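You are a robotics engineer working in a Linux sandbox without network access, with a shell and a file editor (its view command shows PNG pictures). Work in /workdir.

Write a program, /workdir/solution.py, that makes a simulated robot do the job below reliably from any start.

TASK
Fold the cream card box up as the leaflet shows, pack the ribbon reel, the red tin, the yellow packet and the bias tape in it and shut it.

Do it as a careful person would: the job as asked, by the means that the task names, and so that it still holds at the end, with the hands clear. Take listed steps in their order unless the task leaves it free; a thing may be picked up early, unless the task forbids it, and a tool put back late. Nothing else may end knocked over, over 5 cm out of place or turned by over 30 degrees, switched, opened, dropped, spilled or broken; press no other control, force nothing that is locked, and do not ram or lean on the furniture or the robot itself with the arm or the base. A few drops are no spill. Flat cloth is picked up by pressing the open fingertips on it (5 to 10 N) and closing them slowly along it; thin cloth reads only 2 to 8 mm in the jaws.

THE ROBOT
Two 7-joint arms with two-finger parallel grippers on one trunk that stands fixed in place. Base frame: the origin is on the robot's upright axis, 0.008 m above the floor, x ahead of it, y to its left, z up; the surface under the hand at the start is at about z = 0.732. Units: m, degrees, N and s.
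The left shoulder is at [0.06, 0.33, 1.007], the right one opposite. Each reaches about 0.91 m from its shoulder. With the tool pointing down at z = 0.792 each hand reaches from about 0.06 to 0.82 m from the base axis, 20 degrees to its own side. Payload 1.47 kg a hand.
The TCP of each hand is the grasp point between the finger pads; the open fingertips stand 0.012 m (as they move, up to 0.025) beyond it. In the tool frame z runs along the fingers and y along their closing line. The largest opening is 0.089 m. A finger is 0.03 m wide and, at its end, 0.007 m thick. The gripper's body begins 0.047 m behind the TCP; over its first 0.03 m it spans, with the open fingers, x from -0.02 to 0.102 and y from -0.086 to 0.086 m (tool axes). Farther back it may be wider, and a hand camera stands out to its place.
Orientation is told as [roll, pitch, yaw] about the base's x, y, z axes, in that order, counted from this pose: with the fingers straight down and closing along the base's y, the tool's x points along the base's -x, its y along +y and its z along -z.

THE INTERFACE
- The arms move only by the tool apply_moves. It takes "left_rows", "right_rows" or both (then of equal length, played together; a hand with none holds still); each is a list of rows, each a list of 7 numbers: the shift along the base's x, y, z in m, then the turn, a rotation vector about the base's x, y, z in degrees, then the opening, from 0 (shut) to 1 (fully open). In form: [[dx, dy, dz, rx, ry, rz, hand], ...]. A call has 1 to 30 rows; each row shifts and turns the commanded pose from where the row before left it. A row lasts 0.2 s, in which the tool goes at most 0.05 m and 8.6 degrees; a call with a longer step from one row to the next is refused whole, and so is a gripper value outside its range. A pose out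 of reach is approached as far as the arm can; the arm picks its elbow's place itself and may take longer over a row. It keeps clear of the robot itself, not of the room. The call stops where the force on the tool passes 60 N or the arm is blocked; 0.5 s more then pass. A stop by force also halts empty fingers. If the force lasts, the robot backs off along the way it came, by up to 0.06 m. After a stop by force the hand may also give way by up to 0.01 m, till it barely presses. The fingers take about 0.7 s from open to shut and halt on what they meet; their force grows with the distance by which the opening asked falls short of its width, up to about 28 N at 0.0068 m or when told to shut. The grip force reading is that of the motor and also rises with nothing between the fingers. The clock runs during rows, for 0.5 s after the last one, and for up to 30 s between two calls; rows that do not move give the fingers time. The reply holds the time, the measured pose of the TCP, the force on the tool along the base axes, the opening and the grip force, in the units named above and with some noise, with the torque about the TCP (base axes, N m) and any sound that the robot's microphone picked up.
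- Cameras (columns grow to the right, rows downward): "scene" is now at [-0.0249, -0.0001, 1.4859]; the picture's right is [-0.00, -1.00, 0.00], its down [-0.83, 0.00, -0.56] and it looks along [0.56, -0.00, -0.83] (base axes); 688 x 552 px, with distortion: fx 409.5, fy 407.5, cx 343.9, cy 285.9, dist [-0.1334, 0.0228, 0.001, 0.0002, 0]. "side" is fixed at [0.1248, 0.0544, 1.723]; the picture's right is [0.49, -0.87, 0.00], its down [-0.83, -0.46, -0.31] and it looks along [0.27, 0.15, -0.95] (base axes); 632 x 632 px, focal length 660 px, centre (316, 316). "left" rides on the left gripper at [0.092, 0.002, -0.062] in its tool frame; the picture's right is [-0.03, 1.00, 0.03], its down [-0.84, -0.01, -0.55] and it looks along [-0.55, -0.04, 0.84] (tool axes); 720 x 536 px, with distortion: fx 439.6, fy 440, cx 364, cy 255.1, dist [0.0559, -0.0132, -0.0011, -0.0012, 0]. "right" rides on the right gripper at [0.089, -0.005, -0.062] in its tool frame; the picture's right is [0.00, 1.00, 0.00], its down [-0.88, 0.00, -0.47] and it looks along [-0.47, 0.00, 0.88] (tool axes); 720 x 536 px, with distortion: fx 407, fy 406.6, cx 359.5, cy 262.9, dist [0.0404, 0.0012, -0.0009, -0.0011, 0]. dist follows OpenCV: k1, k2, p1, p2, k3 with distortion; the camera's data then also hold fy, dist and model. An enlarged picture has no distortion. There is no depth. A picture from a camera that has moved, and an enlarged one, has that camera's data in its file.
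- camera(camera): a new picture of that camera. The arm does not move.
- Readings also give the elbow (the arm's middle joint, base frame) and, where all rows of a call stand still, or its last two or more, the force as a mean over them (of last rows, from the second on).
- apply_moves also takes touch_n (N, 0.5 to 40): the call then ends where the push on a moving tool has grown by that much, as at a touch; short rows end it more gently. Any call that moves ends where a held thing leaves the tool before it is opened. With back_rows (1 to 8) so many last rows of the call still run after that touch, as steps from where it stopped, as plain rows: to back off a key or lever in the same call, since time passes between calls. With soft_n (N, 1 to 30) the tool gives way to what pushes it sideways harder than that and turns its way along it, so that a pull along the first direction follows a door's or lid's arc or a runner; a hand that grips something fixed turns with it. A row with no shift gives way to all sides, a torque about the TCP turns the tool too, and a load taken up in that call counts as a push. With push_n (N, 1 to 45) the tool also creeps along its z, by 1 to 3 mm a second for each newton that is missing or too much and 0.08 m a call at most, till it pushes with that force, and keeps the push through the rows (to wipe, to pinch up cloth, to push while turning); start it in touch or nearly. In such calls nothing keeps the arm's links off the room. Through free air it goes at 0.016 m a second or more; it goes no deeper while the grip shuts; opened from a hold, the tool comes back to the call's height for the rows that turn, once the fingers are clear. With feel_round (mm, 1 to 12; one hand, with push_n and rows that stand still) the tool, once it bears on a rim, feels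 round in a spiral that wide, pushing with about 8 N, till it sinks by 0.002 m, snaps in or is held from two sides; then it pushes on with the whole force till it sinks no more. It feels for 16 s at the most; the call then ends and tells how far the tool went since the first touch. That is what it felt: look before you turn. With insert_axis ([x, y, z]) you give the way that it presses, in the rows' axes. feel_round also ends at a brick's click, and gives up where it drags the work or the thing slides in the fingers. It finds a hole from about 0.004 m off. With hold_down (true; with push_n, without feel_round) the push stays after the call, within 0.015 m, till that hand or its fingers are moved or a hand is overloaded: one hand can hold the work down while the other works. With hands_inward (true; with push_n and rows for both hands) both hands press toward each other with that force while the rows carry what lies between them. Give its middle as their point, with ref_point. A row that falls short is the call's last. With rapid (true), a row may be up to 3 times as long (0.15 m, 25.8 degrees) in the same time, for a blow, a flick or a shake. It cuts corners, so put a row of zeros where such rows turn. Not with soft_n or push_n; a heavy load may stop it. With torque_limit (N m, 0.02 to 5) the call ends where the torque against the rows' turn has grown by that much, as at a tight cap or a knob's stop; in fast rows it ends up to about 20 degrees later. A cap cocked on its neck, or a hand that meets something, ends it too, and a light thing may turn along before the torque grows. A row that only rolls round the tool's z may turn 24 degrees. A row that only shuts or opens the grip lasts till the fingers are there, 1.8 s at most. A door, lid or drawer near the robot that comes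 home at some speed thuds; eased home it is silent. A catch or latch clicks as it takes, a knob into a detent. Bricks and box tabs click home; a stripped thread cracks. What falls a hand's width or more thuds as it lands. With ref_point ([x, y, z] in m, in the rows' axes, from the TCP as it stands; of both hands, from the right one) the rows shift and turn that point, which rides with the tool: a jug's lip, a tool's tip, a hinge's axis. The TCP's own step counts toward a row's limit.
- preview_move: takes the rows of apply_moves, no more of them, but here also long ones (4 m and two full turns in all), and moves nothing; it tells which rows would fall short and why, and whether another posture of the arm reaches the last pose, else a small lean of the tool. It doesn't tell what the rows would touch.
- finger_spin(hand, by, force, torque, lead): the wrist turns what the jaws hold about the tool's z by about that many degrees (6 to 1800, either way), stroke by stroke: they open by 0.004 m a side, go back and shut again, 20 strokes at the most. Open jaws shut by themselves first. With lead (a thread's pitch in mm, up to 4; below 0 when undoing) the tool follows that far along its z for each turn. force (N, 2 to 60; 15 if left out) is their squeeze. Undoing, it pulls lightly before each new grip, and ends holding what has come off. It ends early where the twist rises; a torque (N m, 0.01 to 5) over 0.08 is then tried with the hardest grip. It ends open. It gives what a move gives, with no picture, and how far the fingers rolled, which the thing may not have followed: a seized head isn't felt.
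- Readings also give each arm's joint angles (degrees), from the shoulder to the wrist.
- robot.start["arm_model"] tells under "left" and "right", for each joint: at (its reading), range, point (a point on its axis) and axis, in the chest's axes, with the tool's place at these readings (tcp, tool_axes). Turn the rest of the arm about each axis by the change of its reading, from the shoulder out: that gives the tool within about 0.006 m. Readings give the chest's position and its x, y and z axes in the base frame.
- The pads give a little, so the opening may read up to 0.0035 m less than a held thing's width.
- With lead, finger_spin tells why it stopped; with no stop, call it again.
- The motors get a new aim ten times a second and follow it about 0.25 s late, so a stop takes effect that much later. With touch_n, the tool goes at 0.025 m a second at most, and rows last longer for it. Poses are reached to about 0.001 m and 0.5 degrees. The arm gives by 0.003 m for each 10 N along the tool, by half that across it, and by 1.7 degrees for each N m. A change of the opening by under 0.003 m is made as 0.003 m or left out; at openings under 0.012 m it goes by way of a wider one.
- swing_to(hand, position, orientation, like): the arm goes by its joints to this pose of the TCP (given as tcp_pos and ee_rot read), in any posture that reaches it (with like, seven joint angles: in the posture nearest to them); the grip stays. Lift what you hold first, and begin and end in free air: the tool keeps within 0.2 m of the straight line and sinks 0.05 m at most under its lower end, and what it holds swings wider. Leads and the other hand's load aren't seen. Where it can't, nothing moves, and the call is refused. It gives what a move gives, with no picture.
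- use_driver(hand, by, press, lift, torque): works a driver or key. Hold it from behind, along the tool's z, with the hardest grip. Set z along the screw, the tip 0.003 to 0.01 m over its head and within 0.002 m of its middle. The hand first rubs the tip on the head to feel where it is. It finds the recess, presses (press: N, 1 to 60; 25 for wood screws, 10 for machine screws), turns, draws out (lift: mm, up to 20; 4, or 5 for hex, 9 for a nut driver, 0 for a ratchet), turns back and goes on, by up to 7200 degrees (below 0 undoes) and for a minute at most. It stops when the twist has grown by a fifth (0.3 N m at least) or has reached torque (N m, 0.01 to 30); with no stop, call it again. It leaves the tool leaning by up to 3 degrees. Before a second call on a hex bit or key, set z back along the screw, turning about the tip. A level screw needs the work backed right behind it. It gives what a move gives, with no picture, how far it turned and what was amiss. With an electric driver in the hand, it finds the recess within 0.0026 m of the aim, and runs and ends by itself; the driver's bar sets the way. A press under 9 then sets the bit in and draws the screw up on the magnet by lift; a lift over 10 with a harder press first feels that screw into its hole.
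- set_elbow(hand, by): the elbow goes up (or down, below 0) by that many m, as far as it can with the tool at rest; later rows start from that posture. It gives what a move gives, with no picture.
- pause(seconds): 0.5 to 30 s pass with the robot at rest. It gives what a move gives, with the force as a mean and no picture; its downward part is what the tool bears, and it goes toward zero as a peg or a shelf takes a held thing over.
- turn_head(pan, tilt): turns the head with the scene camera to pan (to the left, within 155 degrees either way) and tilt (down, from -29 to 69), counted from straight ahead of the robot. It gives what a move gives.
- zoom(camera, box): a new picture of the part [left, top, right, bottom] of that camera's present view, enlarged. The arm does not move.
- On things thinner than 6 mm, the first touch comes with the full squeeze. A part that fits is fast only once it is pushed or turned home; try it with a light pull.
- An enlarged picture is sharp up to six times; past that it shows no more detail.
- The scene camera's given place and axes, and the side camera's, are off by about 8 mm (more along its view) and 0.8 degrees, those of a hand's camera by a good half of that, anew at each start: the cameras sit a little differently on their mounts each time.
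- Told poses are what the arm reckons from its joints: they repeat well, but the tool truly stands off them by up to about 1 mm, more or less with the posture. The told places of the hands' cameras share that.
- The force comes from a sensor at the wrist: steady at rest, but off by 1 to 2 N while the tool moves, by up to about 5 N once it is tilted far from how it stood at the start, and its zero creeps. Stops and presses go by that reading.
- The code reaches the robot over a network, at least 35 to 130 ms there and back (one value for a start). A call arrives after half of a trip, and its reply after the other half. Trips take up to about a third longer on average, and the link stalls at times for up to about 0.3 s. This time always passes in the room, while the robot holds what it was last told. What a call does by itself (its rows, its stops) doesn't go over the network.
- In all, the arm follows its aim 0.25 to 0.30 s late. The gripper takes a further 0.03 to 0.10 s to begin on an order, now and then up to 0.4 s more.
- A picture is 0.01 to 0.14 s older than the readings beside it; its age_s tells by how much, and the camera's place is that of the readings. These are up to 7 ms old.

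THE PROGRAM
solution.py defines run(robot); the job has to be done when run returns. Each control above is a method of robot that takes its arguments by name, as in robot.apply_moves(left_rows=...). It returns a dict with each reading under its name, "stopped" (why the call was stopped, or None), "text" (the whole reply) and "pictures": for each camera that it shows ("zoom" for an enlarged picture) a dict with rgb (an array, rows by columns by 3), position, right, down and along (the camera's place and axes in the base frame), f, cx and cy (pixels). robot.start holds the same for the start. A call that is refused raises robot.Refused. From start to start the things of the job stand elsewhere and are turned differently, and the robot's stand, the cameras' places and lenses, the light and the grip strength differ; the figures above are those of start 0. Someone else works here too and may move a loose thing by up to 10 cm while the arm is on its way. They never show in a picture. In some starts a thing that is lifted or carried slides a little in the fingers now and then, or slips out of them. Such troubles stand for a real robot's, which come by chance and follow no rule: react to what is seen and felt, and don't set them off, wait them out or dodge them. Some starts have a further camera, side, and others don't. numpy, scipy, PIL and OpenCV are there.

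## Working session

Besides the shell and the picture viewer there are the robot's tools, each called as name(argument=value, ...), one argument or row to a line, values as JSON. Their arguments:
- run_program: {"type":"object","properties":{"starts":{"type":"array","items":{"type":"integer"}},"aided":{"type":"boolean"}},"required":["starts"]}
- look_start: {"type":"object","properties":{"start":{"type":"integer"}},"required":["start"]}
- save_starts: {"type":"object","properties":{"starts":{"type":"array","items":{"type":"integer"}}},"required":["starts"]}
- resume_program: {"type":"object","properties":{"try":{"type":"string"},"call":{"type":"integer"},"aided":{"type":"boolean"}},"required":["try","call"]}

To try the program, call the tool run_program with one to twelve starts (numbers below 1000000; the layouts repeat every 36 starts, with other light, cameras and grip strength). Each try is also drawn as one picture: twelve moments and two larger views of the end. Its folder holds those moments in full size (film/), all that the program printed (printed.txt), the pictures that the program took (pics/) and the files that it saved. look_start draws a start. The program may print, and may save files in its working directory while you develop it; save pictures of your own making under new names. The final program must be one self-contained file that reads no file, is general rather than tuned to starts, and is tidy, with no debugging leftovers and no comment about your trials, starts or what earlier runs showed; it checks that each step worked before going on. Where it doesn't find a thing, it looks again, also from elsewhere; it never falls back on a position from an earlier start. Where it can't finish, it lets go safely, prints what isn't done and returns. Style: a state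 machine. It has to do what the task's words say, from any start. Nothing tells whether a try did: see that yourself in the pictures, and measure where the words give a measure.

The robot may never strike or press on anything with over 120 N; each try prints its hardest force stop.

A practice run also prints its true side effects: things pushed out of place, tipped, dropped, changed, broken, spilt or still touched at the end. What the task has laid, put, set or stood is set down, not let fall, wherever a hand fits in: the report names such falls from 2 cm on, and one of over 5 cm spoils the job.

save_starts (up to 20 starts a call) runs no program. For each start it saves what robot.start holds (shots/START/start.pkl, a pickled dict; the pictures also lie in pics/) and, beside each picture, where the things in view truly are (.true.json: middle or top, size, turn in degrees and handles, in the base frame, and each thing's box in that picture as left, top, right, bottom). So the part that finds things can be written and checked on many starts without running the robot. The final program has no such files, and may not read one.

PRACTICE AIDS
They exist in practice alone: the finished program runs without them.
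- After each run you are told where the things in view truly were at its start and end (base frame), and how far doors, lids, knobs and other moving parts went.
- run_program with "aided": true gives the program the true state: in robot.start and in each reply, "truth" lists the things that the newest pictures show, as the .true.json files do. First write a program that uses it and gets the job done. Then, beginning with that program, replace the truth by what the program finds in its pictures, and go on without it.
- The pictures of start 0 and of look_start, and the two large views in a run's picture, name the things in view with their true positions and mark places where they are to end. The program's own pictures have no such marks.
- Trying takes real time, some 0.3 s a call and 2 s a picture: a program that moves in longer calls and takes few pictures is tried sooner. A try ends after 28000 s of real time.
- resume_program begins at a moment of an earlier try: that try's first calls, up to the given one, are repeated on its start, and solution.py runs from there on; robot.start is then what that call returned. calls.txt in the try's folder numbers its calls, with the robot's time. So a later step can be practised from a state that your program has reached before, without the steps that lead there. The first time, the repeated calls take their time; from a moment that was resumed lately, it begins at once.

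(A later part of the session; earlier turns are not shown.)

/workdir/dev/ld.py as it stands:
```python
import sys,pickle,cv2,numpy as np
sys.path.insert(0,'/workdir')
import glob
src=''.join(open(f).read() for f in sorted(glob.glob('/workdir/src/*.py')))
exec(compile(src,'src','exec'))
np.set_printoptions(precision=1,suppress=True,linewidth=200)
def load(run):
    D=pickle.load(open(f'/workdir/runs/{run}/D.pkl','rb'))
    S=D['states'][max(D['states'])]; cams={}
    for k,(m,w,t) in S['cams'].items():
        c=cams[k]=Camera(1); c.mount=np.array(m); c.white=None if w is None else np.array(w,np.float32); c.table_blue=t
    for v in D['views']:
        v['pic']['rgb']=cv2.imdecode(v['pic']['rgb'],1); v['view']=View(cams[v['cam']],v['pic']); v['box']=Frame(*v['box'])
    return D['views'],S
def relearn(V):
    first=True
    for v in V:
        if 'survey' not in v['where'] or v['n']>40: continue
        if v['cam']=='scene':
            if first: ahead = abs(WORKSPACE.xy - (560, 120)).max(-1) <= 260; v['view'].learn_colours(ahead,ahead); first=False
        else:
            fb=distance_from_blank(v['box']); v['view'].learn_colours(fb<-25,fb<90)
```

run_program(
  starts=[1108,1109,1110,1111,1112,1113,1114,1115,1116,1117,1118,1119],
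)

```text
start 1108: the program ran to its end; ended at 757 s after 368 calls; force stops 0; side effects: none; picture: runs/157_start1108/film.png
truly, at the start (base frame, m): cream card box middle [0.602, 0.215, 0.739], turned -11.0 degrees; ribbon reel middle [0.366, -0.017, 0.748], turned -81.0 degrees; cream card box inside top [0.602, 0.216, 0.74], turned -11.0 degrees; red tin middle [0.468, -0.032, 0.746], turned -63.0 degrees; yellow packet middle [0.649, -0.203, 0.746], turned -12.0 degrees; bias tape middle [0.519, -0.153, 0.747], turned -174.0 degrees; cream card box left front ear middle [0.47, 0.131, 0.739], turned to -0.0 degrees (shut 90.0, open 0.0); cream card box left side middle [0.491, 0.236, 0.739], turned to -0.0 degrees (shut 90.0, open 0.0); cream card box front wall middle [0.581, 0.108, 0.739], turned to -0.0 degrees (shut 90.0, open 0.0); cream card box wall top middle [0.575, 0.079, 0.739], turned to -0.0 degrees (shut 90.0, open 0.0); cream card box left back ear middle [0.511, 0.342, 0.739], turned to 0.0 degrees (shut 90.0, open 0.0); cream card box inner wall middle [0.57, 0.05, 0.739], turned to -0.0 degrees (shut 90.0, open 0.0); cream card box back wall middle [0.622, 0.321, 0.739], turned to -0.0 degrees (shut 90.0, open 0.0); cream card box right front ear middle [0.692, 0.088, 0.739], turned to -0.0 degrees (shut 90.0, open 0.0); cream card box right side middle [0.713, 0.193, 0.739], turned to -0.0 degrees (shut 90.0, open 0.0); cream card box left lid wing middle [0.542, 0.445, 0.739], turned to 0.0 degrees (shut 90.0, open 0.0)
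truly, at the end (base frame, m): cream card box middle [0.484, 0.023, 0.739], turned 10.0 degrees; ribbon reel middle [0.509, 0.059, 0.751], turned -161.0 degrees; cream card box inside top [0.484, 0.025, 0.74], turned 10.0 degrees; red tin middle [0.444, 0.054, 0.749], turned -83.0 degrees; yellow packet middle [0.527, -0.004, 0.749], turned -80.0 degrees; bias tape middle [0.452, -0.012, 0.75], turned 100.0 degrees
truly, parts that move: cream card box left front ear turns from 90 (shut) to 0 (open) degrees: -0 at the start, -40.2 to 171.8 on the way, 89.6 at the end; cream card box left side turns from 90 (shut) to 0 (open) degrees: -0 at the start, -0 to 149.7 on the way, 89.4 at the end; cream card box front wall turns from 90 (shut) to 0 (open) degrees: -0 at the start, -0 to 90.6 on the way, 89.5 at the end; cream card box wall top turns from 90 (shut) to 0 (open) degrees: -0 at the start, -0 to 86.3 on the way, 84.2 at the end; cream card box left back ear turns from 90 (shut) to 0 (open) degrees: 0 at the start, -40.1 to 172 on the way, 89.4 at the end; cream card box inner wall turns from 90 (shut) to 0 (open) degrees: -0 at the start, -0.1 to 121.3 on the way, 95 at the end; cream card box back wall turns from 90 (shut) to 0 (open) degrees: -0 at the start, -0.1 to 90.5 on the way, 87.1 at the end; cream card box right front ear turns from 90 (shut) to 0 (open) degrees: -0 at the start, -30.7 to 172 on the way, 89.6 at the end
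The box is folded, packed and shut.

start 1109: the program ran to its end; ended at 1205 s after 648 calls; force stops 0; side effects: none; picture: runs/157_start1109/film.png
truly, at the start (base frame, m): cream card box middle [0.409, 0.264, 0.746], turned -11.0 degrees; ribbon reel middle [0.372, -0.101, 0.754], turned -133.0 degrees; cream card box inside top [0.409, 0.266, 0.748], turned -11.0 degrees; red tin middle [0.337, 0.011, 0.753], turned -45.0 degrees; yellow packet middle [0.539, -0.013, 0.753], turned 15.0 degrees; bias tape middle [0.529, -0.127, 0.754], turned -68.0 degrees; cream card box right side middle [0.52, 0.243, 0.746], turned to -0.0 degrees (shut 90.0, open 0.0); cream card box right front ear middle [0.5, 0.137, 0.746], turned to -0.0 degrees (shut 90.0, open 0.0); cream card box right back ear middle [0.54, 0.349, 0.746], turned to 0.0 degrees (shut 90.0, open 0.0); cream card box front wall middle [0.389, 0.157, 0.746], turned to -0.0 degrees (shut 90.0, open 0.0); cream card box back wall middle [0.429, 0.37, 0.746], turned to -0.0 degrees (shut 90.0, open 0.0); cream card box wall top middle [0.383, 0.128, 0.746], turned to -0.0 degrees (shut 90.0, open 0.0); leaflet middle [0.727, 0.262, 0.877], turned -78.0 degrees; cream card box left side middle [0.298, 0.285, 0.746], turned to -0.0 degrees (shut 90.0, open 0.0); cream card box inner wall middle [0.378, 0.099, 0.746], turned to -0.0 degrees (shut 90.0, open 0.0); cream card box left front ear middle [0.278, 0.179, 0.746], turned to -0.0 degrees (shut 90.0, open 0.0)
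truly, at the end (base frame, m): cream card box middle [0.438, 0.032, 0.746], turned -13.0 degrees; ribbon reel middle [0.475, 0.057, 0.757], turned -176.0 degrees; cream card box inside top [0.438, 0.034, 0.748], turned -13.0 degrees; red tin middle [0.412, 0.08, 0.756], turned -101.0 degrees; yellow packet middle [0.467, -0.003, 0.756], turned -103.0 degrees; bias tape middle [0.398, 0.018, 0.757], turned -103.0 degrees; cream card box left back ear middle [0.4, 0.121, 0.773], turned to 89.6 degrees (shut 90.0, open 0.0)
truly, parts that move: cream card box right side turns from 90 (shut) to 0 (open) degrees: -0 at the start, -0 to 151.8 on the way, 91.2 at the end; cream card box right front ear turns from 90 (shut) to 0 (open) degrees: -0 at the start, -48 to 171.4 on the way, 89.6 at the end; cream card box right back ear turns from 90 (shut) to 0 (open) degrees: 0 at the start, -47.9 to 172 on the way, 89.6 at the end; cream card box front wall turns from 90 (shut) to 0 (open) degrees: -0 at the start, -0 to 90.8 on the way, 89.5 at the end; cream card box back wall turns from 90 (shut) to 0 (open) degrees: -0 at the start, -0.1 to 90.5 on the way, 87.1 at the end; cream card box wall top turns from 90 (shut) to 0 (open) degrees: -0 at the start, -0 to 88.5 on the way, 85.9 at the end; cream card box left side turns from 90 (shut) to 0 (open) degrees: -0 at the start, -0 to 146.6 on the way, 89.4 at the end; cream card box inner wall turns from 90 (shut) to 0 (open) degrees: -0 at the start, -0 to 110.2 on the way, 93.3 at the end
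Setback in folding up the sides: the pad slips off the card's edge.
Setback in folding up the lid's wings: the pad slips off the card's edge.
Setback in folding up the lid's wings: the pad slips off the card's edge.
Setback in folding up the lid's wings: the pad slips off the card's edge.
Setback in packing the items: the red tin is not in the fingers.
Setback in packing the items: the move was stopped: stopped in row 14 (right hand): the held thing left the tool; the commanded pose is now the measured one.
Setback in packing the items: the move was stopped: stopped in row 5 (right hand): the held thing left the tool; the commanded pose is now the measured one.
Setback in packing the items: the move was stopped: stopped in row 8 (right hand): the held thing left the tool; the commanded pose is now the measured one.
The box is folded, packed and shut.

start 1110: the program ran to its end; ended at 754 s after 367 calls; force stops 0; side effects: none; picture: runs/157_start1110/film.png
truly, at the start (base frame, m): cream card box middle [0.515, 0.163, 0.738], turned 31.0 degrees; ribbon reel middle [0.65, -0.173, 0.746], turned 179.0 degrees; cream card box inside top [0.514, 0.164, 0.739], turned 31.0 degrees; red tin middle [0.511, -0.152, 0.745], turned 54.0 degrees; yellow packet middle [0.583, -0.066, 0.745], turned -35.0 degrees; bias tape middle [0.725, -0.116, 0.745], turned -21.0 degrees; cream card box right side middle [0.612, 0.222, 0.738], turned to -0.0 degrees (shut 90.0, open 0.0); cream card box right front ear middle [0.668, 0.13, 0.738], turned to -0.0 degrees (shut 90.0, open 0.0); cream card box right back ear middle [0.555, 0.313, 0.738], turned to 0.0 degrees (shut 90.0, open 0.0); leaflet middle [0.832, 0.192, 0.869], turned -85.0 degrees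; cream card box front wall middle [0.572, 0.07, 0.738], turned to -0.0 degrees (shut 90.0, open 0.0); cream card box back wall middle [0.459, 0.255, 0.738], turned to -0.0 degrees (shut 90.0, open 0.0); cream card box wall top middle [0.587, 0.045, 0.738], turned to -0.0 degrees (shut 90.0, open 0.0); cream card box inner wall middle [0.603, 0.02, 0.738], turned to -0.0 degrees (shut 90.0, open 0.0); cream card box left side middle [0.419, 0.103, 0.738], turned to -0.0 degrees (shut 90.0, open 0.0); cream card box right lid wing middle [0.49, 0.399, 0.738], turned to 0.0 degrees (shut 90.0, open 0.0)
truly, at the end (base frame, m): cream card box middle [0.452, 0.045, 0.738], turned 10.0 degrees; ribbon reel middle [0.478, 0.083, 0.749], turned 173.0 degrees; cream card box inside top [0.451, 0.047, 0.739], turned 10.0 degrees; red tin middle [0.412, 0.076, 0.748], turned 50.0 degrees; yellow packet middle [0.492, 0.021, 0.748], turned -80.0 degrees; bias tape middle [0.417, 0.013, 0.748], turned -80.0 degrees
truly, parts that move: cream card box right side turns from 90 (shut) to 0 (open) degrees: -0 at the start, -0 to 149.5 on the way, 90.5 at the end; cream card box right front ear turns from 90 (shut) to 0 (open) degrees: -0 at the start, -38.7 to 172 on the way, 89.6 at the end; cream card box right back ear turns from 90 (shut) to 0 (open) degrees: 0 at the start, -38.6 to 171.2 on the way, 89.5 at the end; cream card box front wall turns from 90 (shut) to 0 (open) degrees: -0 at the start, -0 to 90.7 on the way, 89.5 at the end; cream card box back wall turns from 90 (shut) to 0 (open) degrees: -0 at the start, -0.1 to 90.5 on the way, 87 at the end; cream card box wall top turns from 90 (shut) to 0 (open) degrees: -0 at the start, -0.2 to 85.4 on the way,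 82.9 at the end; cream card box inner wall turns from 90 (shut) to 0 (open) degrees: -0 at the start, -0 to 131.9 on the way, 96.2 at the end; cream card box left side turns from 90 (shut) to 0 (open) degrees: -0 at the start, -0 to 150.4 on the way, 90.6 at the end
The box is folded, packed and shut.

start 1111: the program ran to its end; ended at 687 s after 335 calls; force stops 0; side effects: none; picture: runs/157_start1111/film.png
truly, at the start (base frame, m): cream card box middle [0.474, 0.109, 0.739], turned 11.0 degrees; ribbon reel middle [0.457, -0.121, 0.748], turned 83.0 degrees; cream card box inside top [0.474, 0.111, 0.741], turned 11.0 degrees; red tin middle [0.577, -0.229, 0.747], turned -110.0 degrees; yellow packet middle [0.48, -0.236, 0.747], turned -163.0 degrees; bias tape middle [0.345, -0.244, 0.747], turned -7.0 degrees; cream card box left side middle [0.363, 0.087, 0.739], turned to -0.0 degrees (shut 90.0, open 0.0); cream card box back wall middle [0.453, 0.215, 0.739], turned to -0.0 degrees (shut 90.0, open 0.0); cream card box front wall middle [0.496, 0.003, 0.739], turned to -0.0 degrees (shut 90.0, open 0.0); cream card box left back ear middle [0.342, 0.192, 0.739], turned to 0.0 degrees (shut 90.0, open 0.0); cream card box right side middle [0.585, 0.132, 0.739], turned to -0.0 degrees (shut 90.0, open 0.0); cream card box left front ear middle [0.385, -0.018, 0.739], turned to -0.0 degrees (shut 90.0, open 0.0); cream card box wall top middle [0.501, -0.026, 0.739], turned to -0.0 degrees (shut 90.0, open 0.0); cream card box right back ear middle [0.564, 0.237, 0.739], turned to 0.0 degrees (shut 90.0, open 0.0); cream card box inner wall middle [0.507, -0.055, 0.739], turned to -0.0 degrees (shut 90.0, open 0.0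); cream card box right front ear middle [0.606, 0.026, 0.739], turned to -0.0 degrees (shut 90.0, open 0.0)
truly, at the end (base frame, m): cream card box middle [0.441, 0.042, 0.739], turned 5.0 degrees; ribbon reel middle [0.467, 0.074, 0.751], turned 58.0 degrees; cream card box inside top [0.441, 0.043, 0.741], turned 5.0 degrees; red tin middle [0.401, 0.076, 0.75], turned -119.0 degrees; yellow packet middle [0.479, 0.015, 0.75], turned 95.0 degrees; bias tape middle [0.403, 0.013, 0.75], turned -86.0 degrees; cream card box left back ear middle [0.377, 0.114, 0.766], turned to 89.6 degrees (shut 90.0, open 0.0)
truly, parts that move: cream card box left side turns from 90 (shut) to 0 (open) degrees: -0 at the start, -0 to 149.9 on the way, 89.4 at the end; cream card box back wall turns from 90 (shut) to 0 (open) degrees: -0 at the start, -0.1 to 90.6 on the way, 86.9 at the end; cream card box front wall turns from 90 (shut) to 0 (open) degrees: -0 at the start, -0 to 90.6 on the way, 89.5 at the end; cream card box left back ear turns from 90 (shut) to 0 (open) degrees: 0 at the start, -40.9 to 172 on the way, 89.6 at the end; cream card box right side turns from 90 (shut) to 0 (open) degrees: -0 at the start, -0 to 148.5 on the way, 89.9 at the end; cream card box left front ear turns from 90 (shut) to 0 (open) degrees: -0 at the start, -41 to 172 on the way, 89.6 at the end; cream card box wall top turns from 90 (shut) to 0 (open) degrees: -0 at the start, -0 to 88.7 on the way, 85.2 at the end; cream card box right back ear turns from 90 (shut) to 0 (open) degrees: 0 at the start, -34.8 to 172 on the way, 89.4 at the end
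The box is folded, packed and shut.

start 1112: the program ran to its end; ended at 748 s after 370 calls; force stops 0; side effects: none; picture: runs/157_start1112/film.png
truly, at the start (base frame, m): cream card box middle [0.481, 0.097, 0.741], turned 9.0 degrees; ribbon reel middle [0.625, -0.047, 0.749], turned -126.0 degrees; cream card box inside top [0.48, 0.099, 0.742], turned 9.0 degrees; red tin middle [0.541, -0.151, 0.748], turned 27.0 degrees; yellow packet middle [0.776, -0.068, 0.748], turned 22.0 degrees; bias tape middle [0.633, -0.142, 0.749], turned -101.0 degrees; cream card box back wall middle [0.464, 0.204, 0.741], turned to -0.0 degrees (shut 90.0, open 0.0); cream card box left side middle [0.369, 0.08, 0.741], turned to -0.0 degrees (shut 90.0, open 0.0); cream card box left back ear middle [0.353, 0.187, 0.741], turned to 0.0 degrees (shut 90.0, open 0.0); cream card box right side middle [0.593, 0.114, 0.741], turned to -0.0 degrees (shut 90.0, open 0.0); cream card box front wall middle [0.497, -0.01, 0.741], turned to -0.0 degrees (shut 90.0, open 0.0); cream card box right back ear middle [0.576, 0.221, 0.741], turned to 0.0 degrees (shut 90.0, open 0.0); cream card box lid middle [0.449, 0.306, 0.741], turned to 0.0 degrees (shut 90.0, open 0.0); cream card box left front ear middle [0.385, -0.026, 0.741], turned to -0.0 degrees (shut 90.0, open 0.0); cream card box left lid wing middle [0.347, 0.294, 0.741], turned to 0.0 degrees (shut 90.0, open 0.0); cream card box wall top middle [0.502, -0.039, 0.741], turned to -0.0 degrees (shut 90.0, open 0.0)
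truly, at the end (base frame, m): cream card box middle [0.469, 0.031, 0.741], turned 10.0 degrees; ribbon reel middle [0.497, 0.069, 0.752], turned -130.0 degrees; cream card box inside top [0.469, 0.033, 0.742], turned 10.0 degrees; red tin middle [0.43, 0.064, 0.751], turned 21.0 degrees; yellow packet middle [0.513, 0.007, 0.751], turned -80.0 degrees; bias tape middle [0.436, -0.001, 0.752], turned -80.0 degrees
truly, parts that move: cream card box back wall turns from 90 (shut) to 0 (open) degrees: -0 at the start, -0.1 to 90.5 on the way, 86.9 at the end; cream card box left side turns from 90 (shut) to 0 (open) degrees: -0 at the start, -0 to 149.9 on the way, 90.3 at the end; cream card box left back ear turns from 90 (shut) to 0 (open) degrees: 0 at the start, -40.8 to 172 on the way, 89.5 at the end; cream card box right side turns from 90 (shut) to 0 (open) degrees: -0 at the start, -0 to 148.9 on the way, 90.3 at the end; cream card box front wall turns from 90 (shut) to 0 (open) degrees: -0 at the start, -0 to 90.6 on the way, 89.5 at the end; cream card box right back ear turns from 90 (shut) to 0 (open) degrees: 0 at the start, -36.4 to 170.5 on the way, 89.5 at the end; cream card box lid turns from 90 (shut) to 0 (open) degrees: 0 at the start, 0 to 92.9 on the way, 92.9 at the end; cream card box left front ear turns from 90 (shut) to 0 (open) degrees: -0 at the start, -40.8 to 169.7 on the way, 89.6 at the end
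The box is folded, packed and shut.

start 1113: the program ran to its end; ended at 796 s after 395 calls; force stops 0; side effects: none; picture: runs/157_start1113/film.png
truly, at the start (base frame, m): cream card box middle [0.653, 0.178, 0.734], turned -24.0 degrees; ribbon reel middle [0.5, 0.004, 0.742], turned 54.0 degrees; cream card box inside top [0.654, 0.18, 0.735], turned -24.0 degrees; red tin middle [0.431, 0.065, 0.741], turned 66.0 degrees; yellow packet middle [0.413, -0.068, 0.74], turned -68.0 degrees; bias tape middle [0.624, -0.162, 0.741], turned 37.0 degrees; cream card box left front ear middle [0.506, 0.125, 0.734], turned to -0.0 degrees (shut 90.0, open 0.0); cream card box left side middle [0.55, 0.224, 0.734], turned to -0.0 degrees (shut 90.0, open 0.0); cream card box front wall middle [0.61, 0.079, 0.734], turned to -0.0 degrees (shut 90.0, open 0.0); cream card box wall top middle [0.598, 0.052, 0.734], turned to -0.0 degrees (shut 90.0, open 0.0); cream card box left back ear middle [0.593, 0.322, 0.734], turned to 0.0 degrees (shut 90.0, open 0.0); cream card box inner wall middle [0.586, 0.025, 0.734], turned to -0.0 degrees (shut 90.0, open 0.0); cream card box back wall middle [0.697, 0.277, 0.734], turned to -0.0 degrees (shut 90.0, open 0.0); cream card box left lid wing middle [0.646, 0.416, 0.734], turned to 0.0 degrees (shut 90.0, open 0.0); cream card box right front ear middle [0.713, 0.034, 0.734], turned to -0.0 degrees (shut 90.0, open 0.0); cream card box right side middle [0.757, 0.133, 0.734], turned to -0.0 degrees (shut 90.0, open 0.0)
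truly, at the end (base frame, m): cream card box middle [0.495, -0.035, 0.734], turned -4.0 degrees; ribbon reel middle [0.528, -0.006, 0.745], turned 35.0 degrees; cream card box inside top [0.495, -0.033, 0.735], turned -4.0 degrees; red tin middle [0.462, 0.007, 0.744], turned 31.0 degrees; yellow packet middle [0.53, -0.069, 0.743], turned -93.0 degrees; bias tape middle [0.455, -0.059, 0.744], turned -94.0 degrees
truly, parts that move: cream card box left front ear turns from 90 (shut) to 0 (open) degrees: -0 at the start, -27.9 to 172 on the way, 89.6 at the end; cream card box left side turns from 90 (shut) to 0 (open) degrees: -0 at the start, -0.1 to 146.9 on the way, 89.9 at the end; cream card box front wall turns from 90 (shut) to 0 (open) degrees: -0 at the start, -0 to 90.6 on the way, 89.6 at the end; cream card box wall top turns from 90 (shut) to 0 (open) degrees: -0 at the start, -0 to 82.8 on the way, 79.6 at the end; cream card box left back ear turns from 90 (shut) to 0 (open) degrees: 0 at the start, -27.9 to 170.6 on the way, 89.5 at the end; cream card box inner wall turns from 90 (shut) to 0 (open) degrees: -0 at the start, -0.1 to 130.6 on the way, 99.5 at the end; cream card box back wall turns from 90 (shut) to 0 (open) degrees: -0 at the start, -0.1 to 90.6 on the way, 87.1 at the end; cream card box left lid wing turns from 90 (shut) to 0 (open) degrees: 0 at the start, 0 to 155.9 on the way, 92 at the end
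Setback in laying the blank within reach: the fingers met something beside the red tin.
The box is folded, packed and shut.

start 1114: the program ran to its end; ended at 730 s after 354 calls; force stops 0; side effects: none; picture: runs/157_start1114/film.png
truly, at the start (base frame, m): cream card box middle [0.413, 0.151, 0.733], turned 13.0 degrees; ribbon reel middle [0.53, -0.082, 0.742], turned -133.0 degrees; cream card box inside top [0.413, 0.153, 0.734], turned 13.0 degrees; red tin middle [0.357, -0.206, 0.74], turned -50.0 degrees; yellow packet middle [0.478, -0.18, 0.74], turned -26.0 degrees; bias tape middle [0.282, -0.149, 0.741], turned 116.0 degrees; cream card box right side middle [0.523, 0.176, 0.733], turned to -0.0 degrees (shut 90.0, open 0.0); cream card box right back ear middle [0.5, 0.281, 0.733], turned to 0.0 degrees (shut 90.0, open 0.0); cream card box back wall middle [0.389, 0.257, 0.733], turned to -0.0 degrees (shut 90.0, open 0.0); cream card box right front ear middle [0.547, 0.071, 0.733], turned to -0.0 degrees (shut 90.0, open 0.0); leaflet middle [0.745, 0.097, 0.864], turned -90.0 degrees; cream card box right lid wing middle [0.466, 0.383, 0.733], turned to 0.0 degrees (shut 90.0, open 0.0); cream card box front wall middle [0.437, 0.046, 0.733], turned to -0.0 degrees (shut 90.0, open 0.0); cream card box inner wall middle [0.45, -0.012, 0.733], turned to -0.0 degrees (shut 90.0, open 0.0); cream card box wall top middle [0.443, 0.016, 0.733], turned to -0.0 degrees (shut 90.0, open 0.0); cream card box lid middle [0.367, 0.357, 0.733], turned to 0.0 degrees (shut 90.0, open 0.0)
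truly, at the end (base frame, m): cream card box middle [0.46, 0.053, 0.733], turned 15.0 degrees; ribbon reel middle [0.482, 0.093, 0.745], turned -147.0 degrees; cream card box inside top [0.459, 0.055, 0.734], turned 15.0 degrees; red tin middle [0.418, 0.081, 0.743], turned -34.0 degrees; yellow packet middle [0.505, 0.034, 0.743], turned -74.0 degrees; bias tape middle [0.43, 0.017, 0.744], turned 106.0 degrees
truly, parts that move: cream card box right side turns from 90 (shut) to 0 (open) degrees: -0 at the start, -0 to 150.4 on the way, 89.5 at the end; cream card box right back ear turns from 90 (shut) to 0 (open) degrees: 0 at the start, -42.3 to 172 on the way, 89.4 at the end; cream card box back wall turns from 90 (shut) to 0 (open) degrees: -0 at the start, -0.1 to 90.5 on the way, 87.1 at the end; cream card box right front ear turns from 90 (shut) to 0 (open) degrees: -0 at the start, -42.4 to 172 on the way, 89.6 at the end; cream card box right lid wing turns from 90 (shut) to 0 (open) degrees: 0 at the start, 0 to 154.5 on the way, 91.1 at the end; cream card box front wall turns from 90 (shut) to 0 (open) degrees: -0 at the start, -0 to 90.5 on the way, 89.5 at the end; cream card box inner wall turns from 90 (shut) to 0 (open) degrees: -0 at the start, -0 to 114.2 on the way, 92.4 at the end; cream card box wall top turns from 90 (shut) to 0 (open) degrees: -0 at the start, -0 to 89.5 on the way, 86.8 at the end
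Setback in packing the items: the red tin is not in the fingers.
The box is folded, packed and shut.

start 1115: the program ran to its end; ended at 758 s after 373 calls; force stops 0; side effects: none; picture: runs/157_start1115/film.png
truly, at the start (base frame, m): cream card box middle [0.605, 0.188, 0.75], turned -12.0 degrees; ribbon reel middle [0.367, -0.092, 0.758], turned -85.0 degrees; cream card box inside top [0.605, 0.19, 0.751], turned -12.0 degrees; red tin middle [0.554, -0.087, 0.757], turned 169.0 degrees; yellow packet middle [0.549, -0.228, 0.757], turned 15.0 degrees; bias tape middle [0.388, 0.013, 0.757], turned -119.0 degrees; cream card box left side middle [0.494, 0.211, 0.75], turned to -0.0 degrees (shut 90.0, open 0.0); cream card box left front ear middle [0.473, 0.106, 0.75], turned to -0.0 degrees (shut 90.0, open 0.0); cream card box left back ear middle [0.515, 0.316, 0.75], turned to 0.0 degrees (shut 90.0, open 0.0); cream card box front wall middle [0.583, 0.082, 0.75], turned to -0.0 degrees (shut 90.0, open 0.0); cream card box inner wall middle [0.571, 0.024, 0.75], turned to -0.0 degrees (shut 90.0, open 0.0); cream card box wall top middle [0.577, 0.053, 0.75], turned to -0.0 degrees (shut 90.0, open 0.0); cream card box back wall middle [0.626, 0.294, 0.75], turned to -0.0 degrees (shut 90.0, open 0.0); cream card box left lid wing middle [0.547, 0.419, 0.75], turned to 0.0 degrees (shut 90.0, open 0.0); cream card box right side middle [0.716, 0.166, 0.75], turned to -0.0 degrees (shut 90.0, open 0.0); cream card box right front ear middle [0.694, 0.06, 0.75], turned to -0.0 degrees (shut 90.0, open 0.0)
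truly, at the end (base frame, m): cream card box middle [0.503, -0.017, 0.75], turned 5.0 degrees; ribbon reel middle [0.533, 0.016, 0.761], turned -154.0 degrees; cream card box inside top [0.503, -0.015, 0.751], turned 5.0 degrees; red tin middle [0.464, 0.018, 0.76], turned 158.0 degrees; yellow packet middle [0.543, -0.047, 0.76], turned -86.0 degrees; bias tape middle [0.464, -0.047, 0.76], turned -86.0 degrees
truly, parts that move: cream card box left side turns from 90 (shut) to 0 (open) degrees: -0 at the start, -0 to 146.9 on the way, 89.4 at the end; cream card box left front ear turns from 90 (shut) to 0 (open) degrees: -0 at the start, -28.2 to 172 on the way, 89.6 at the end; cream card box left back ear turns from 90 (shut) to 0 (open) degrees: 0 at the start, -28.1 to 172 on the way, 89.4 at the end; cream card box front wall turns from 90 (shut) to 0 (open) degrees: -0 at the start, -0 to 90.6 on the way, 89.6 at the end; cream card box inner wall turns from 90 (shut) to 0 (open) degrees: -0 at the start, -0.1 to 128.2 on the way, 99.1 at the end; cream card box wall top turns from 90 (shut) to 0 (open) degrees: -0 at the start, -0.1 to 83 on the way, 80 at the end; cream card box back wall turns from 90 (shut) to 0 (open) degrees: -0 at the start, -0.1 to 90.5 on the way, 87.1 at the end; cream card box left lid wing turns from 90 (shut) to 0 (open) degrees: 0 at the start, 0 to 153.4 on the way, 90.6 at the end
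The box is folded, packed and shut.

start 1116: the program ran to its end; ended at 770 s after 381 calls; force stops 0; side effects: none; picture: runs/157_start1116/film.png
truly, at the start (base frame, m): cream card box middle [0.425, 0.212, 0.734], turned 13.0 degrees; ribbon reel middle [0.315, 0.028, 0.741], turned 18.0 degrees; cream card box inside top [0.425, 0.214, 0.735], turned 13.0 degrees; red tin middle [0.535, -0.102, 0.741], turned 76.0 degrees; yellow packet middle [0.322, -0.1, 0.741], turned 95.0 degrees; bias tape middle [0.414, -0.05, 0.741], turned 48.0 degrees; cream card box front wall middle [0.449, 0.107, 0.734], turned to -0.0 degrees (shut 90.0, open 0.0); cream card box left side middle [0.315, 0.187, 0.734], turned to -0.0 degrees (shut 90.0, open 0.0); cream card box back wall middle [0.401, 0.318, 0.734], turned to -0.0 degrees (shut 90.0, open 0.0); cream card box right side middle [0.536, 0.237, 0.734], turned to -0.0 degrees (shut 90.0, open 0.0); cream card box wall top middle [0.456, 0.077, 0.734], turned to -0.0 degrees (shut 90.0, open 0.0); cream card box left front ear middle [0.339, 0.082, 0.734], turned to -0.0 degrees (shut 90.0, open 0.0); cream card box left back ear middle [0.291, 0.292, 0.734], turned to 0.0 degrees (shut 90.0, open 0.0); cream card box right front ear middle [0.559, 0.132, 0.734], turned to -0.0 degrees (shut 90.0, open 0.0); cream card box inner wall middle [0.462, 0.049, 0.734], turned to -0.0 degrees (shut 90.0, open 0.0); cream card box right back ear middle [0.512, 0.342, 0.734], turned to 0.0 degrees (shut 90.0, open 0.0)
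truly, at the end (base frame, m): cream card box middle [0.443, 0.043, 0.734], turned 6.0 degrees; ribbon reel middle [0.469, 0.079, 0.744], turned -36.0 degrees; cream card box inside top [0.443, 0.045, 0.735], turned 6.0 degrees; red tin middle [0.404, 0.079, 0.744], turned 51.0 degrees; yellow packet middle [0.481, 0.014, 0.744], turned 95.0 degrees; bias tape middle [0.406, 0.014, 0.744], turned 96.0 degrees; cream card box left back ear middle [0.378, 0.115, 0.76], turned to 89.5 degrees (shut 90.0, open 0.0)
truly, parts that move: cream card box front wall turns from 90 (shut) to 0 (open) degrees: -0 at the start, -0 to 90.8 on the way, 89.5 at the end; cream card box left side turns from 90 (shut) to 0 (open) degrees: -0 at the start, -0 to 146.7 on the way, 89.4 at the end; cream card box back wall turns from 90 (shut) to 0 (open) degrees: -0 at the start, -0.1 to 90.5 on the way, 87.2 at the end; cream card box right side turns from 90 (shut) to 0 (open) degrees: -0 at the start, -0 to 149.8 on the way, 89.7 at the end; cream card box wall top turns from 90 (shut) to 0 (open) degrees: -0 at the start, -0 to 89.7 on the way, 89.7 at the end; cream card box left front ear turns from 90 (shut) to 0 (open) degrees: -0 at the start, -27.9 to 172 on the way, 89.6 at the end; cream card box left back ear turns from 90 (shut) to 0 (open) degrees: 0 at the start, -27.9 to 172 on the way, 89.5 at the end; cream card box right front ear turns from 90 (shut) to 0 (open) degrees: -0 at the start, -40.1 to 171.6 on the way, 89.6 at the end
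Setback in laying the blank within reach: the fingers met something beside the ribbon reel.
The box is folded, packed and shut.

start 1117: the program ran to its end; ended at 815 s after 388 calls; force stops 0; side effects: none; picture: runs/157_start1117/film.png
truly, at the start (base frame, m): cream card box middle [0.367, 0.105, 0.736], turned -10.0 degrees; ribbon reel middle [0.571, 0.061, 0.744], turned 15.0 degrees; cream card box inside top [0.367, 0.107, 0.737], turned -10.0 degrees; red tin middle [0.493, -0.163, 0.743], turned 102.0 degrees; yellow packet middle [0.285, -0.112, 0.742], turned -165.0 degrees; bias tape middle [0.363, -0.152, 0.743], turned -47.0 degrees; cream card box back wall middle [0.385, 0.212, 0.736], turned to -0.0 degrees (shut 90.0, open 0.0); cream card box right back ear middle [0.497, 0.192, 0.736], turned to 0.0 degrees (shut 90.0, open 0.0); cream card box right side middle [0.479, 0.086, 0.736], turned to -0.0 degrees (shut 90.0, open 0.0); cream card box lid middle [0.403, 0.313, 0.736], turned to 0.0 degrees (shut 90.0, open 0.0); cream card box right lid wing middle [0.504, 0.299, 0.736], turned to 0.0 degrees (shut 90.0, open 0.0); cream card box left back ear middle [0.274, 0.23, 0.736], turned to 0.0 degrees (shut 90.0, open 0.0); cream card box left side middle [0.256, 0.124, 0.736], turned to -0.0 degrees (shut 90.0, open 0.0); cream card box front wall middle [0.349, -0.002, 0.736], turned to -0.0 degrees (shut 90.0, open 0.0); cream card box right front ear middle [0.46, -0.02, 0.736], turned to -0.0 degrees (shut 90.0, open 0.0); cream card box left lid wing middle [0.302, 0.334, 0.736], turned to 0.0 degrees (shut 90.0, open 0.0)
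truly, at the end (base frame, m): cream card box middle [0.443, 0.03, 0.736], turned 5.0 degrees; ribbon reel middle [0.473, 0.067, 0.747], turned -70.0 degrees; cream card box inside top [0.443, 0.031, 0.737], turned 5.0 degrees; red tin middle [0.406, 0.066, 0.746], turned 93.0 degrees; yellow packet middle [0.483, 0.004, 0.745], turned 96.0 degrees; bias tape middle [0.408, 0.0, 0.746], turned -84.0 degrees
truly, parts that move: cream card box back wall turns from 90 (shut) to 0 (open) degrees: -0 at the start, -0.1 to 90.5 on the way, 87.5 at the end; cream card box right back ear turns from 90 (shut) to 0 (open) degrees: 0 at the start, -45.2 to 171.9 on the way, 91.2 at the end; cream card box right side turns from 90 (shut) to 0 (open) degrees: -0 at the start, -0 to 151.1 on the way, 89.8 at the end; cream card box lid turns from 90 (shut) to 0 (open) degrees: 0 at the start, 0 to 93.3 on the way, 93.3 at the end; cream card box right lid wing turns from 90 (shut) to 0 (open) degrees: 0 at the start, 0 to 153.6 on the way, 91.2 at the end; cream card box left back ear turns from 90 (shut) to 0 (open) degrees: 0 at the start, -49.3 to 170.6 on the way, 93.2 at the end; cream card box left side turns from 90 (shut) to 0 (open) degrees: -0 at the start, -0.4 to 152.1 on the way, 90.8 at the end; cream card box front wall turns from 90 (shut) to 0 (open) degrees: -0 at the start, -0 to 90.6 on the way, 89.5 at the end
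Setback in folding in the back ears: the left hand could not get there.
The box is folded, packed and shut.

start 1118: the program ran to its end; ended at 699 s after 338 calls; force stops 0; side effects: none; picture: runs/157_start1118/film.png
truly, at the start (base frame, m): cream card box middle [0.477, 0.15, 0.741], turned -21.0 degrees; ribbon reel middle [0.411, -0.101, 0.75], turned -56.0 degrees; cream card box inside top [0.478, 0.152, 0.743], turned -21.0 degrees; red tin middle [0.637, -0.136, 0.749], turned -115.0 degrees; yellow packet middle [0.664, -0.063, 0.748], turned -173.0 degrees; bias tape middle [0.553, -0.077, 0.749], turned -84.0 degrees; cream card box left side middle [0.371, 0.19, 0.741], turned to -0.0 degrees (shut 90.0, open 0.0); cream card box left back ear middle [0.409, 0.291, 0.741], turned to 0.0 degrees (shut 90.0, open 0.0); cream card box back wall middle [0.515, 0.251, 0.741], turned to -0.0 degrees (shut 90.0, open 0.0); cream card box left front ear middle [0.333, 0.09, 0.741], turned to -0.0 degrees (shut 90.0, open 0.0); cream card box front wall middle [0.439, 0.049, 0.741], turned to -0.0 degrees (shut 90.0, open 0.0); cream card box wall top middle [0.428, 0.021, 0.741], turned to -0.0 degrees (shut 90.0, open 0.0); cream card box right front ear middle [0.545, 0.009, 0.741], turned to -0.0 degrees (shut 90.0, open 0.0); cream card box right side middle [0.583, 0.11, 0.741], turned to -0.0 degrees (shut 90.0, open 0.0); cream card box inner wall middle [0.418, -0.007, 0.741], turned to -0.0 degrees (shut 90.0, open 0.0); cream card box right back ear middle [0.621, 0.211, 0.741], turned to 0.0 degrees (shut 90.0, open 0.0)
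truly, at the end (base frame, m): cream card box middle [0.414, 0.052, 0.741], turned 1.0 degrees; ribbon reel middle [0.445, 0.082, 0.753], turned -86.0 degrees; cream card box inside top [0.414, 0.053, 0.743], turned 1.0 degrees; red tin middle [0.378, 0.088, 0.752], turned -129.0 degrees; yellow packet middle [0.45, 0.02, 0.751], turned 90.0 degrees; bias tape middle [0.376, 0.024, 0.752], turned -89.0 degrees; cream card box left back ear middle [0.356, 0.129, 0.768], turned to 89.5 degrees (shut 90.0, open 0.0); cream card box back wall middle [0.413, 0.134, 0.768], turned to 87.7 degrees (shut 90.0, open 0.0)
truly, parts that move: cream card box left side turns from 90 (shut) to 0 (open) degrees: -0 at the start, -0 to 146.8 on the way, 89.8 at the end; cream card box left back ear turns from 90 (shut) to 0 (open) degrees: 0 at the start, -27.9 to 172 on the way, 89.5 at the end; cream card box back wall turns from 90 (shut) to 0 (open) degrees: -0 at the start, -0.1 to 90.5 on the way, 87.7 at the end; cream card box left front ear turns from 90 (shut) to 0 (open) degrees: -0 at the start, -27.9 to 172 on the way, 89.6 at the end; cream card box front wall turns from 90 (shut) to 0 (open) degrees: -0 at the start, -0 to 90.6 on the way, 89.5 at the end; cream card box wall top turns from 90 (shut) to 0 (open) degrees: -0 at the start, -0 to 85.8 on the way, 82.4 at the end; cream card box right front ear turns from 90 (shut) to 0 (open) degrees: -0 at the start, -31.9 to 172 on the way, 89.6 at the end; cream card box right side turns from 90 (shut) to 0 (open) degrees: -0 at the start, -0 to 147.8 on the way, 89.9 at the end
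The box is folded, packed and shut.

start 1119: the program ran to its end; ended at 745 s after 360 calls; force stops 0; side effects: none; picture: runs/157_start1119/film.png
truly, at the start (base frame, m): cream card box middle [0.369, 0.229, 0.733], turned -16.0 degrees; ribbon reel middle [0.29, -0.122, 0.741], turned 103.0 degrees; cream card box inside top [0.37, 0.23, 0.734], turned -16.0 degrees; red tin middle [0.473, -0.182, 0.74], turned -79.0 degrees; yellow packet middle [0.356, -0.061, 0.74], turned 173.0 degrees; bias tape middle [0.263, -0.006, 0.74], turned 80.0 degrees; cream card box back wall middle [0.4, 0.332, 0.733], turned to -0.0 degrees (shut 90.0, open 0.0); cream card box right back ear middle [0.508, 0.3, 0.733], turned to 0.0 degrees (shut 90.0, open 0.0); cream card box right side middle [0.478, 0.196, 0.733], turned to -0.0 degrees (shut 90.0, open 0.0); cream card box lid middle [0.429, 0.431, 0.733], turned to 0.0 degrees (shut 90.0, open 0.0); cream card box right lid wing middle [0.528, 0.405, 0.733], turned to 0.0 degrees (shut 90.0, open 0.0); cream card box right front ear middle [0.447, 0.093, 0.733], turned to -0.0 degrees (shut 90.0, open 0.0); cream card box left back ear middle [0.291, 0.364, 0.733], turned to 0.0 degrees (shut 90.0, open 0.0); cream card box inner wall middle [0.321, 0.068, 0.733], turned to -0.0 degrees (shut 90.0, open 0.0); cream card box left side middle [0.261, 0.261, 0.733], turned to -0.0 degrees (shut 90.0, open 0.0); cream card box wall top middle [0.33, 0.096, 0.733], turned to -0.0 degrees (shut 90.0, open 0.0)
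truly, at the end (base frame, m): cream card box middle [0.483, 0.029, 0.733], turned 15.0 degrees; ribbon reel middle [0.504, 0.07, 0.744], turned 74.0 degrees; cream card box inside top [0.482, 0.031, 0.734], turned 15.0 degrees; red tin middle [0.437, 0.06, 0.743], turned -78.0 degrees; yellow packet middle [0.527, 0.011, 0.743], turned 106.0 degrees; bias tape middle [0.452, -0.006, 0.743], turned 106.0 degrees
truly, parts that move: cream card box back wall turns from 90 (shut) to 0 (open) degrees: -0 at the start, -0.1 to 90.5 on the way, 87 at the end; cream card box right back ear turns from 90 (shut) to 0 (open) degrees: 0 at the start, -52 to 171.6 on the way, 89.5 at the end; cream card box right side turns from 90 (shut) to 0 (open) degrees: -0 at the start, -0 to 153 on the way, 90.5 at the end; cream card box lid turns from 90 (shut) to 0 (open) degrees: 0 at the start, 0 to 93.4 on the way, 93.4 at the end; cream card box right lid wing turns from 90 (shut) to 0 (open) degrees: 0 at the start, 0 to 155.8 on the way, 91.3 at the end; cream card box right front ear turns from 90 (shut) to 0 (open) degrees: -0 at the start, -52 to 172 on the way, 89.6 at the end; cream card box left back ear turns from 90 (shut) to 0 (open) degrees: 0 at the start, -43.9 to 172 on the way, 89.4 at the end; cream card box inner wall turns from 90 (shut) to 0 (open) degrees: -0 at the start, -0.1 to 117.1 on the way, 95.3 at the end
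The box is folded, packed and shut.
```

```bash
cd /workdir && md5sum solution.py bak/final_v5.py && ls && ls dev && cat dev/ends.py && cat build.sh && wc -l solution.py
```

```text
e2dcaebd80d7313b055d55fe5ffec871  solution.py
e2dcaebd80d7313b055d55fe5ffec871  bak/final_v5.py
bak
build.sh
dev
last.sh
lastn.sh
lat.sh
lg.sh
lg2.sh
m.png
m2.png
mont.py
pics
runs
shots
solution.py
src
start0
summ.py
c2.py
clear.py
cmp.py
e1.py
e10.py
e11.py
e12.py
e13.py
e14.py
e15.py
e16.py
e17.py
e18.py
e19.py
e2.py
e20.py
e21.py
e22.py
e23.py
e24.py
e25.py
e26.py
e27.py
e28.py
e3.py
e4.py
e5.py
e6.py
e7.py
e8.py
e9.py
ed.py
ends.py
fing.py
fitk.py
front.py
geo.py
ld.py
leaf.py
leafmove.py
lib0.py
maps.pkl
misplace.py
mkhover.py
mkmaps.py
mkset.py
mos.py
peek.py
r2.py
rect.py
rp.py
setb.py
show.py
showi.py
slide.py
snap.py
stress.py
t1.py
tcal.py
tclose.py
tclose2.py
tcol.py
tfold.py
thold.py
tint.py
tint2.py
titems.py
tleaf.py
tlid.py
tloc.py
tloc2.py
tmap.py
tnear.py
top.py
tpark.py
tplan.py
tpry.py
trace.py
tscene.py
tsurvey.py
tv.py
tzmap.py
import sys,glob,json,numpy as np,cv2
from PIL import Image,ImageDraw
# ends.py RUN: for each try, last look into the open box, last hand look at the shut box
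T=[]
for d in sorted(glob.glob(f'/workdir/runs/{sys.argv[1]}_*')):
    P=sorted(glob.glob(d+'/pics/*_right.png'))
    t=Image.new('RGB',(480,180))
    t.paste(Image.open(P[-3]).resize((240,179)),(0,0)); t.paste(Image.open(P[-1]).resize((240,179)),(240,0))
    ImageDraw.Draw(t).text((3,3),d.split('start')[-1],fill=(255,0,0)); T.append(t)
M=Image.new('RGB',(480*3,180*((len(T)+2)//3)))
for i,t in enumerate(T): M.paste(t,(480*(i%3),180*(i//3)))
M.save('/workdir/m.png')
#!/bin/bash
# build.sh [final] | build.sh [resume "RUN:CALL RUN:CALL ..."] [extra python]
cd /workdir; cat src/*.py > solution.py
[ "$1" = final ] && exit
cat dev/trace.py >> solution.py
if [ "$1" = resume ]; then python3 -c "
import pickle
R=[]
for a in '$2'.split():
    r,c=a.split(':'); R.append({**pickle.load(open(f'runs/{r}/D.pkl','rb'))['states'][int(c)],'n':int(c)})
print('RESUME=',repr(R))" >> solution.py; shift 2; fi
echo "$1" >> solution.py; python3 -c "import solution"
1694 solution.py
```

```bash
cd /workdir && python3 dev/ends.py 157; ls -la m.png; cat dev/slide.py; cat dev/leafmove.py
```

```text
-rw-r--r-- 1 agent agent 1376421 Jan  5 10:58 m.png
import sys,glob,json,numpy as np
# camera positions of the hand pictures round the back wall step (they follow the believed box place)
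for d in sorted(sum((glob.glob(f'/workdir/runs/{r}_start*') for r in sys.argv[1:]),[])):
    P=sorted(glob.glob(d+'/pics/*.json')); P=[p for p in P if 'true' not in p]
    S=[i for i,p in enumerate(P) if 'scene' in p and int(p.split('/')[-1][:3])>240]
    i=S[0]
    def pos(p):
        j=json.load(open(p)); return np.array(j['position'])*1000,np.degrees(np.arctan2(j['right'][1],j['right'][0]))
    a,ya=pos(P[i-1]); b,yb=pos(P[-2])
    print(d[-13:],P[i-1][-14:],P[-2][-14:],np.round(b-a),round((yb-ya+180)%360-180,1))
# leafmove.py GLOB: how far the leaflet's print moved between the first and the last overview (pixels, 90th percentile)
exec(open('dev/ld.py').read()); import json
from PIL import Image
o=[]
for d in sorted(glob.glob('runs/'+sys.argv[1])):
    F=sorted(glob.glob(d+'/pics/*_scene.png'))
    if len(F)<3: continue
    pic=json.load(open(F[1][:-3]+'json')); pic['rgb']=np.array(Image.open(F[1]).convert('RGB'))
    F=[f for f in F if np.allclose(json.load(open(f[:-3]+'json'))['along'],pic['along'],atol=.003)]
    v=View(Camera(1),pic); ahead=abs(WORKSPACE.xy-(560,120)).max(-1)<=260; v.learn_colours(ahead,ahead)
    box=search_box(v,Frame(520,100,739,0),{},350,180); room,leaf=map_table(v,box)
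    P=v.project(WORKSPACE.points(box.z))[(leaf<-10)&(WORKSPACE.xy[...,0]>450)]
    m=np.zeros(pic['rgb'].shape[:2],np.uint8); cv2.fillConvexPoly(m,cv2.convexHull(P.astype(np.int32)),255)
    a,b=[cv2.imread(f,0) for f in (F[1],F[-1])]; b=np.clip(b*(a[m>0].mean()/b[m>0].mean()),0,255).astype(np.uint8)
    p=cv2.goodFeaturesToTrack(a,40,.05,5,mask=m); q,ok,_=cv2.calcOpticalFlowPyrLK(a,b,p,None,winSize=(15,15),maxLevel=2)
    o.append('%s:%.1f'%(d.split('start')[-1],np.percentile(np.linalg.norm(q-p,axis=-1)[ok>0],60)*1100/pic['f']))
print(' '.join(o))
```

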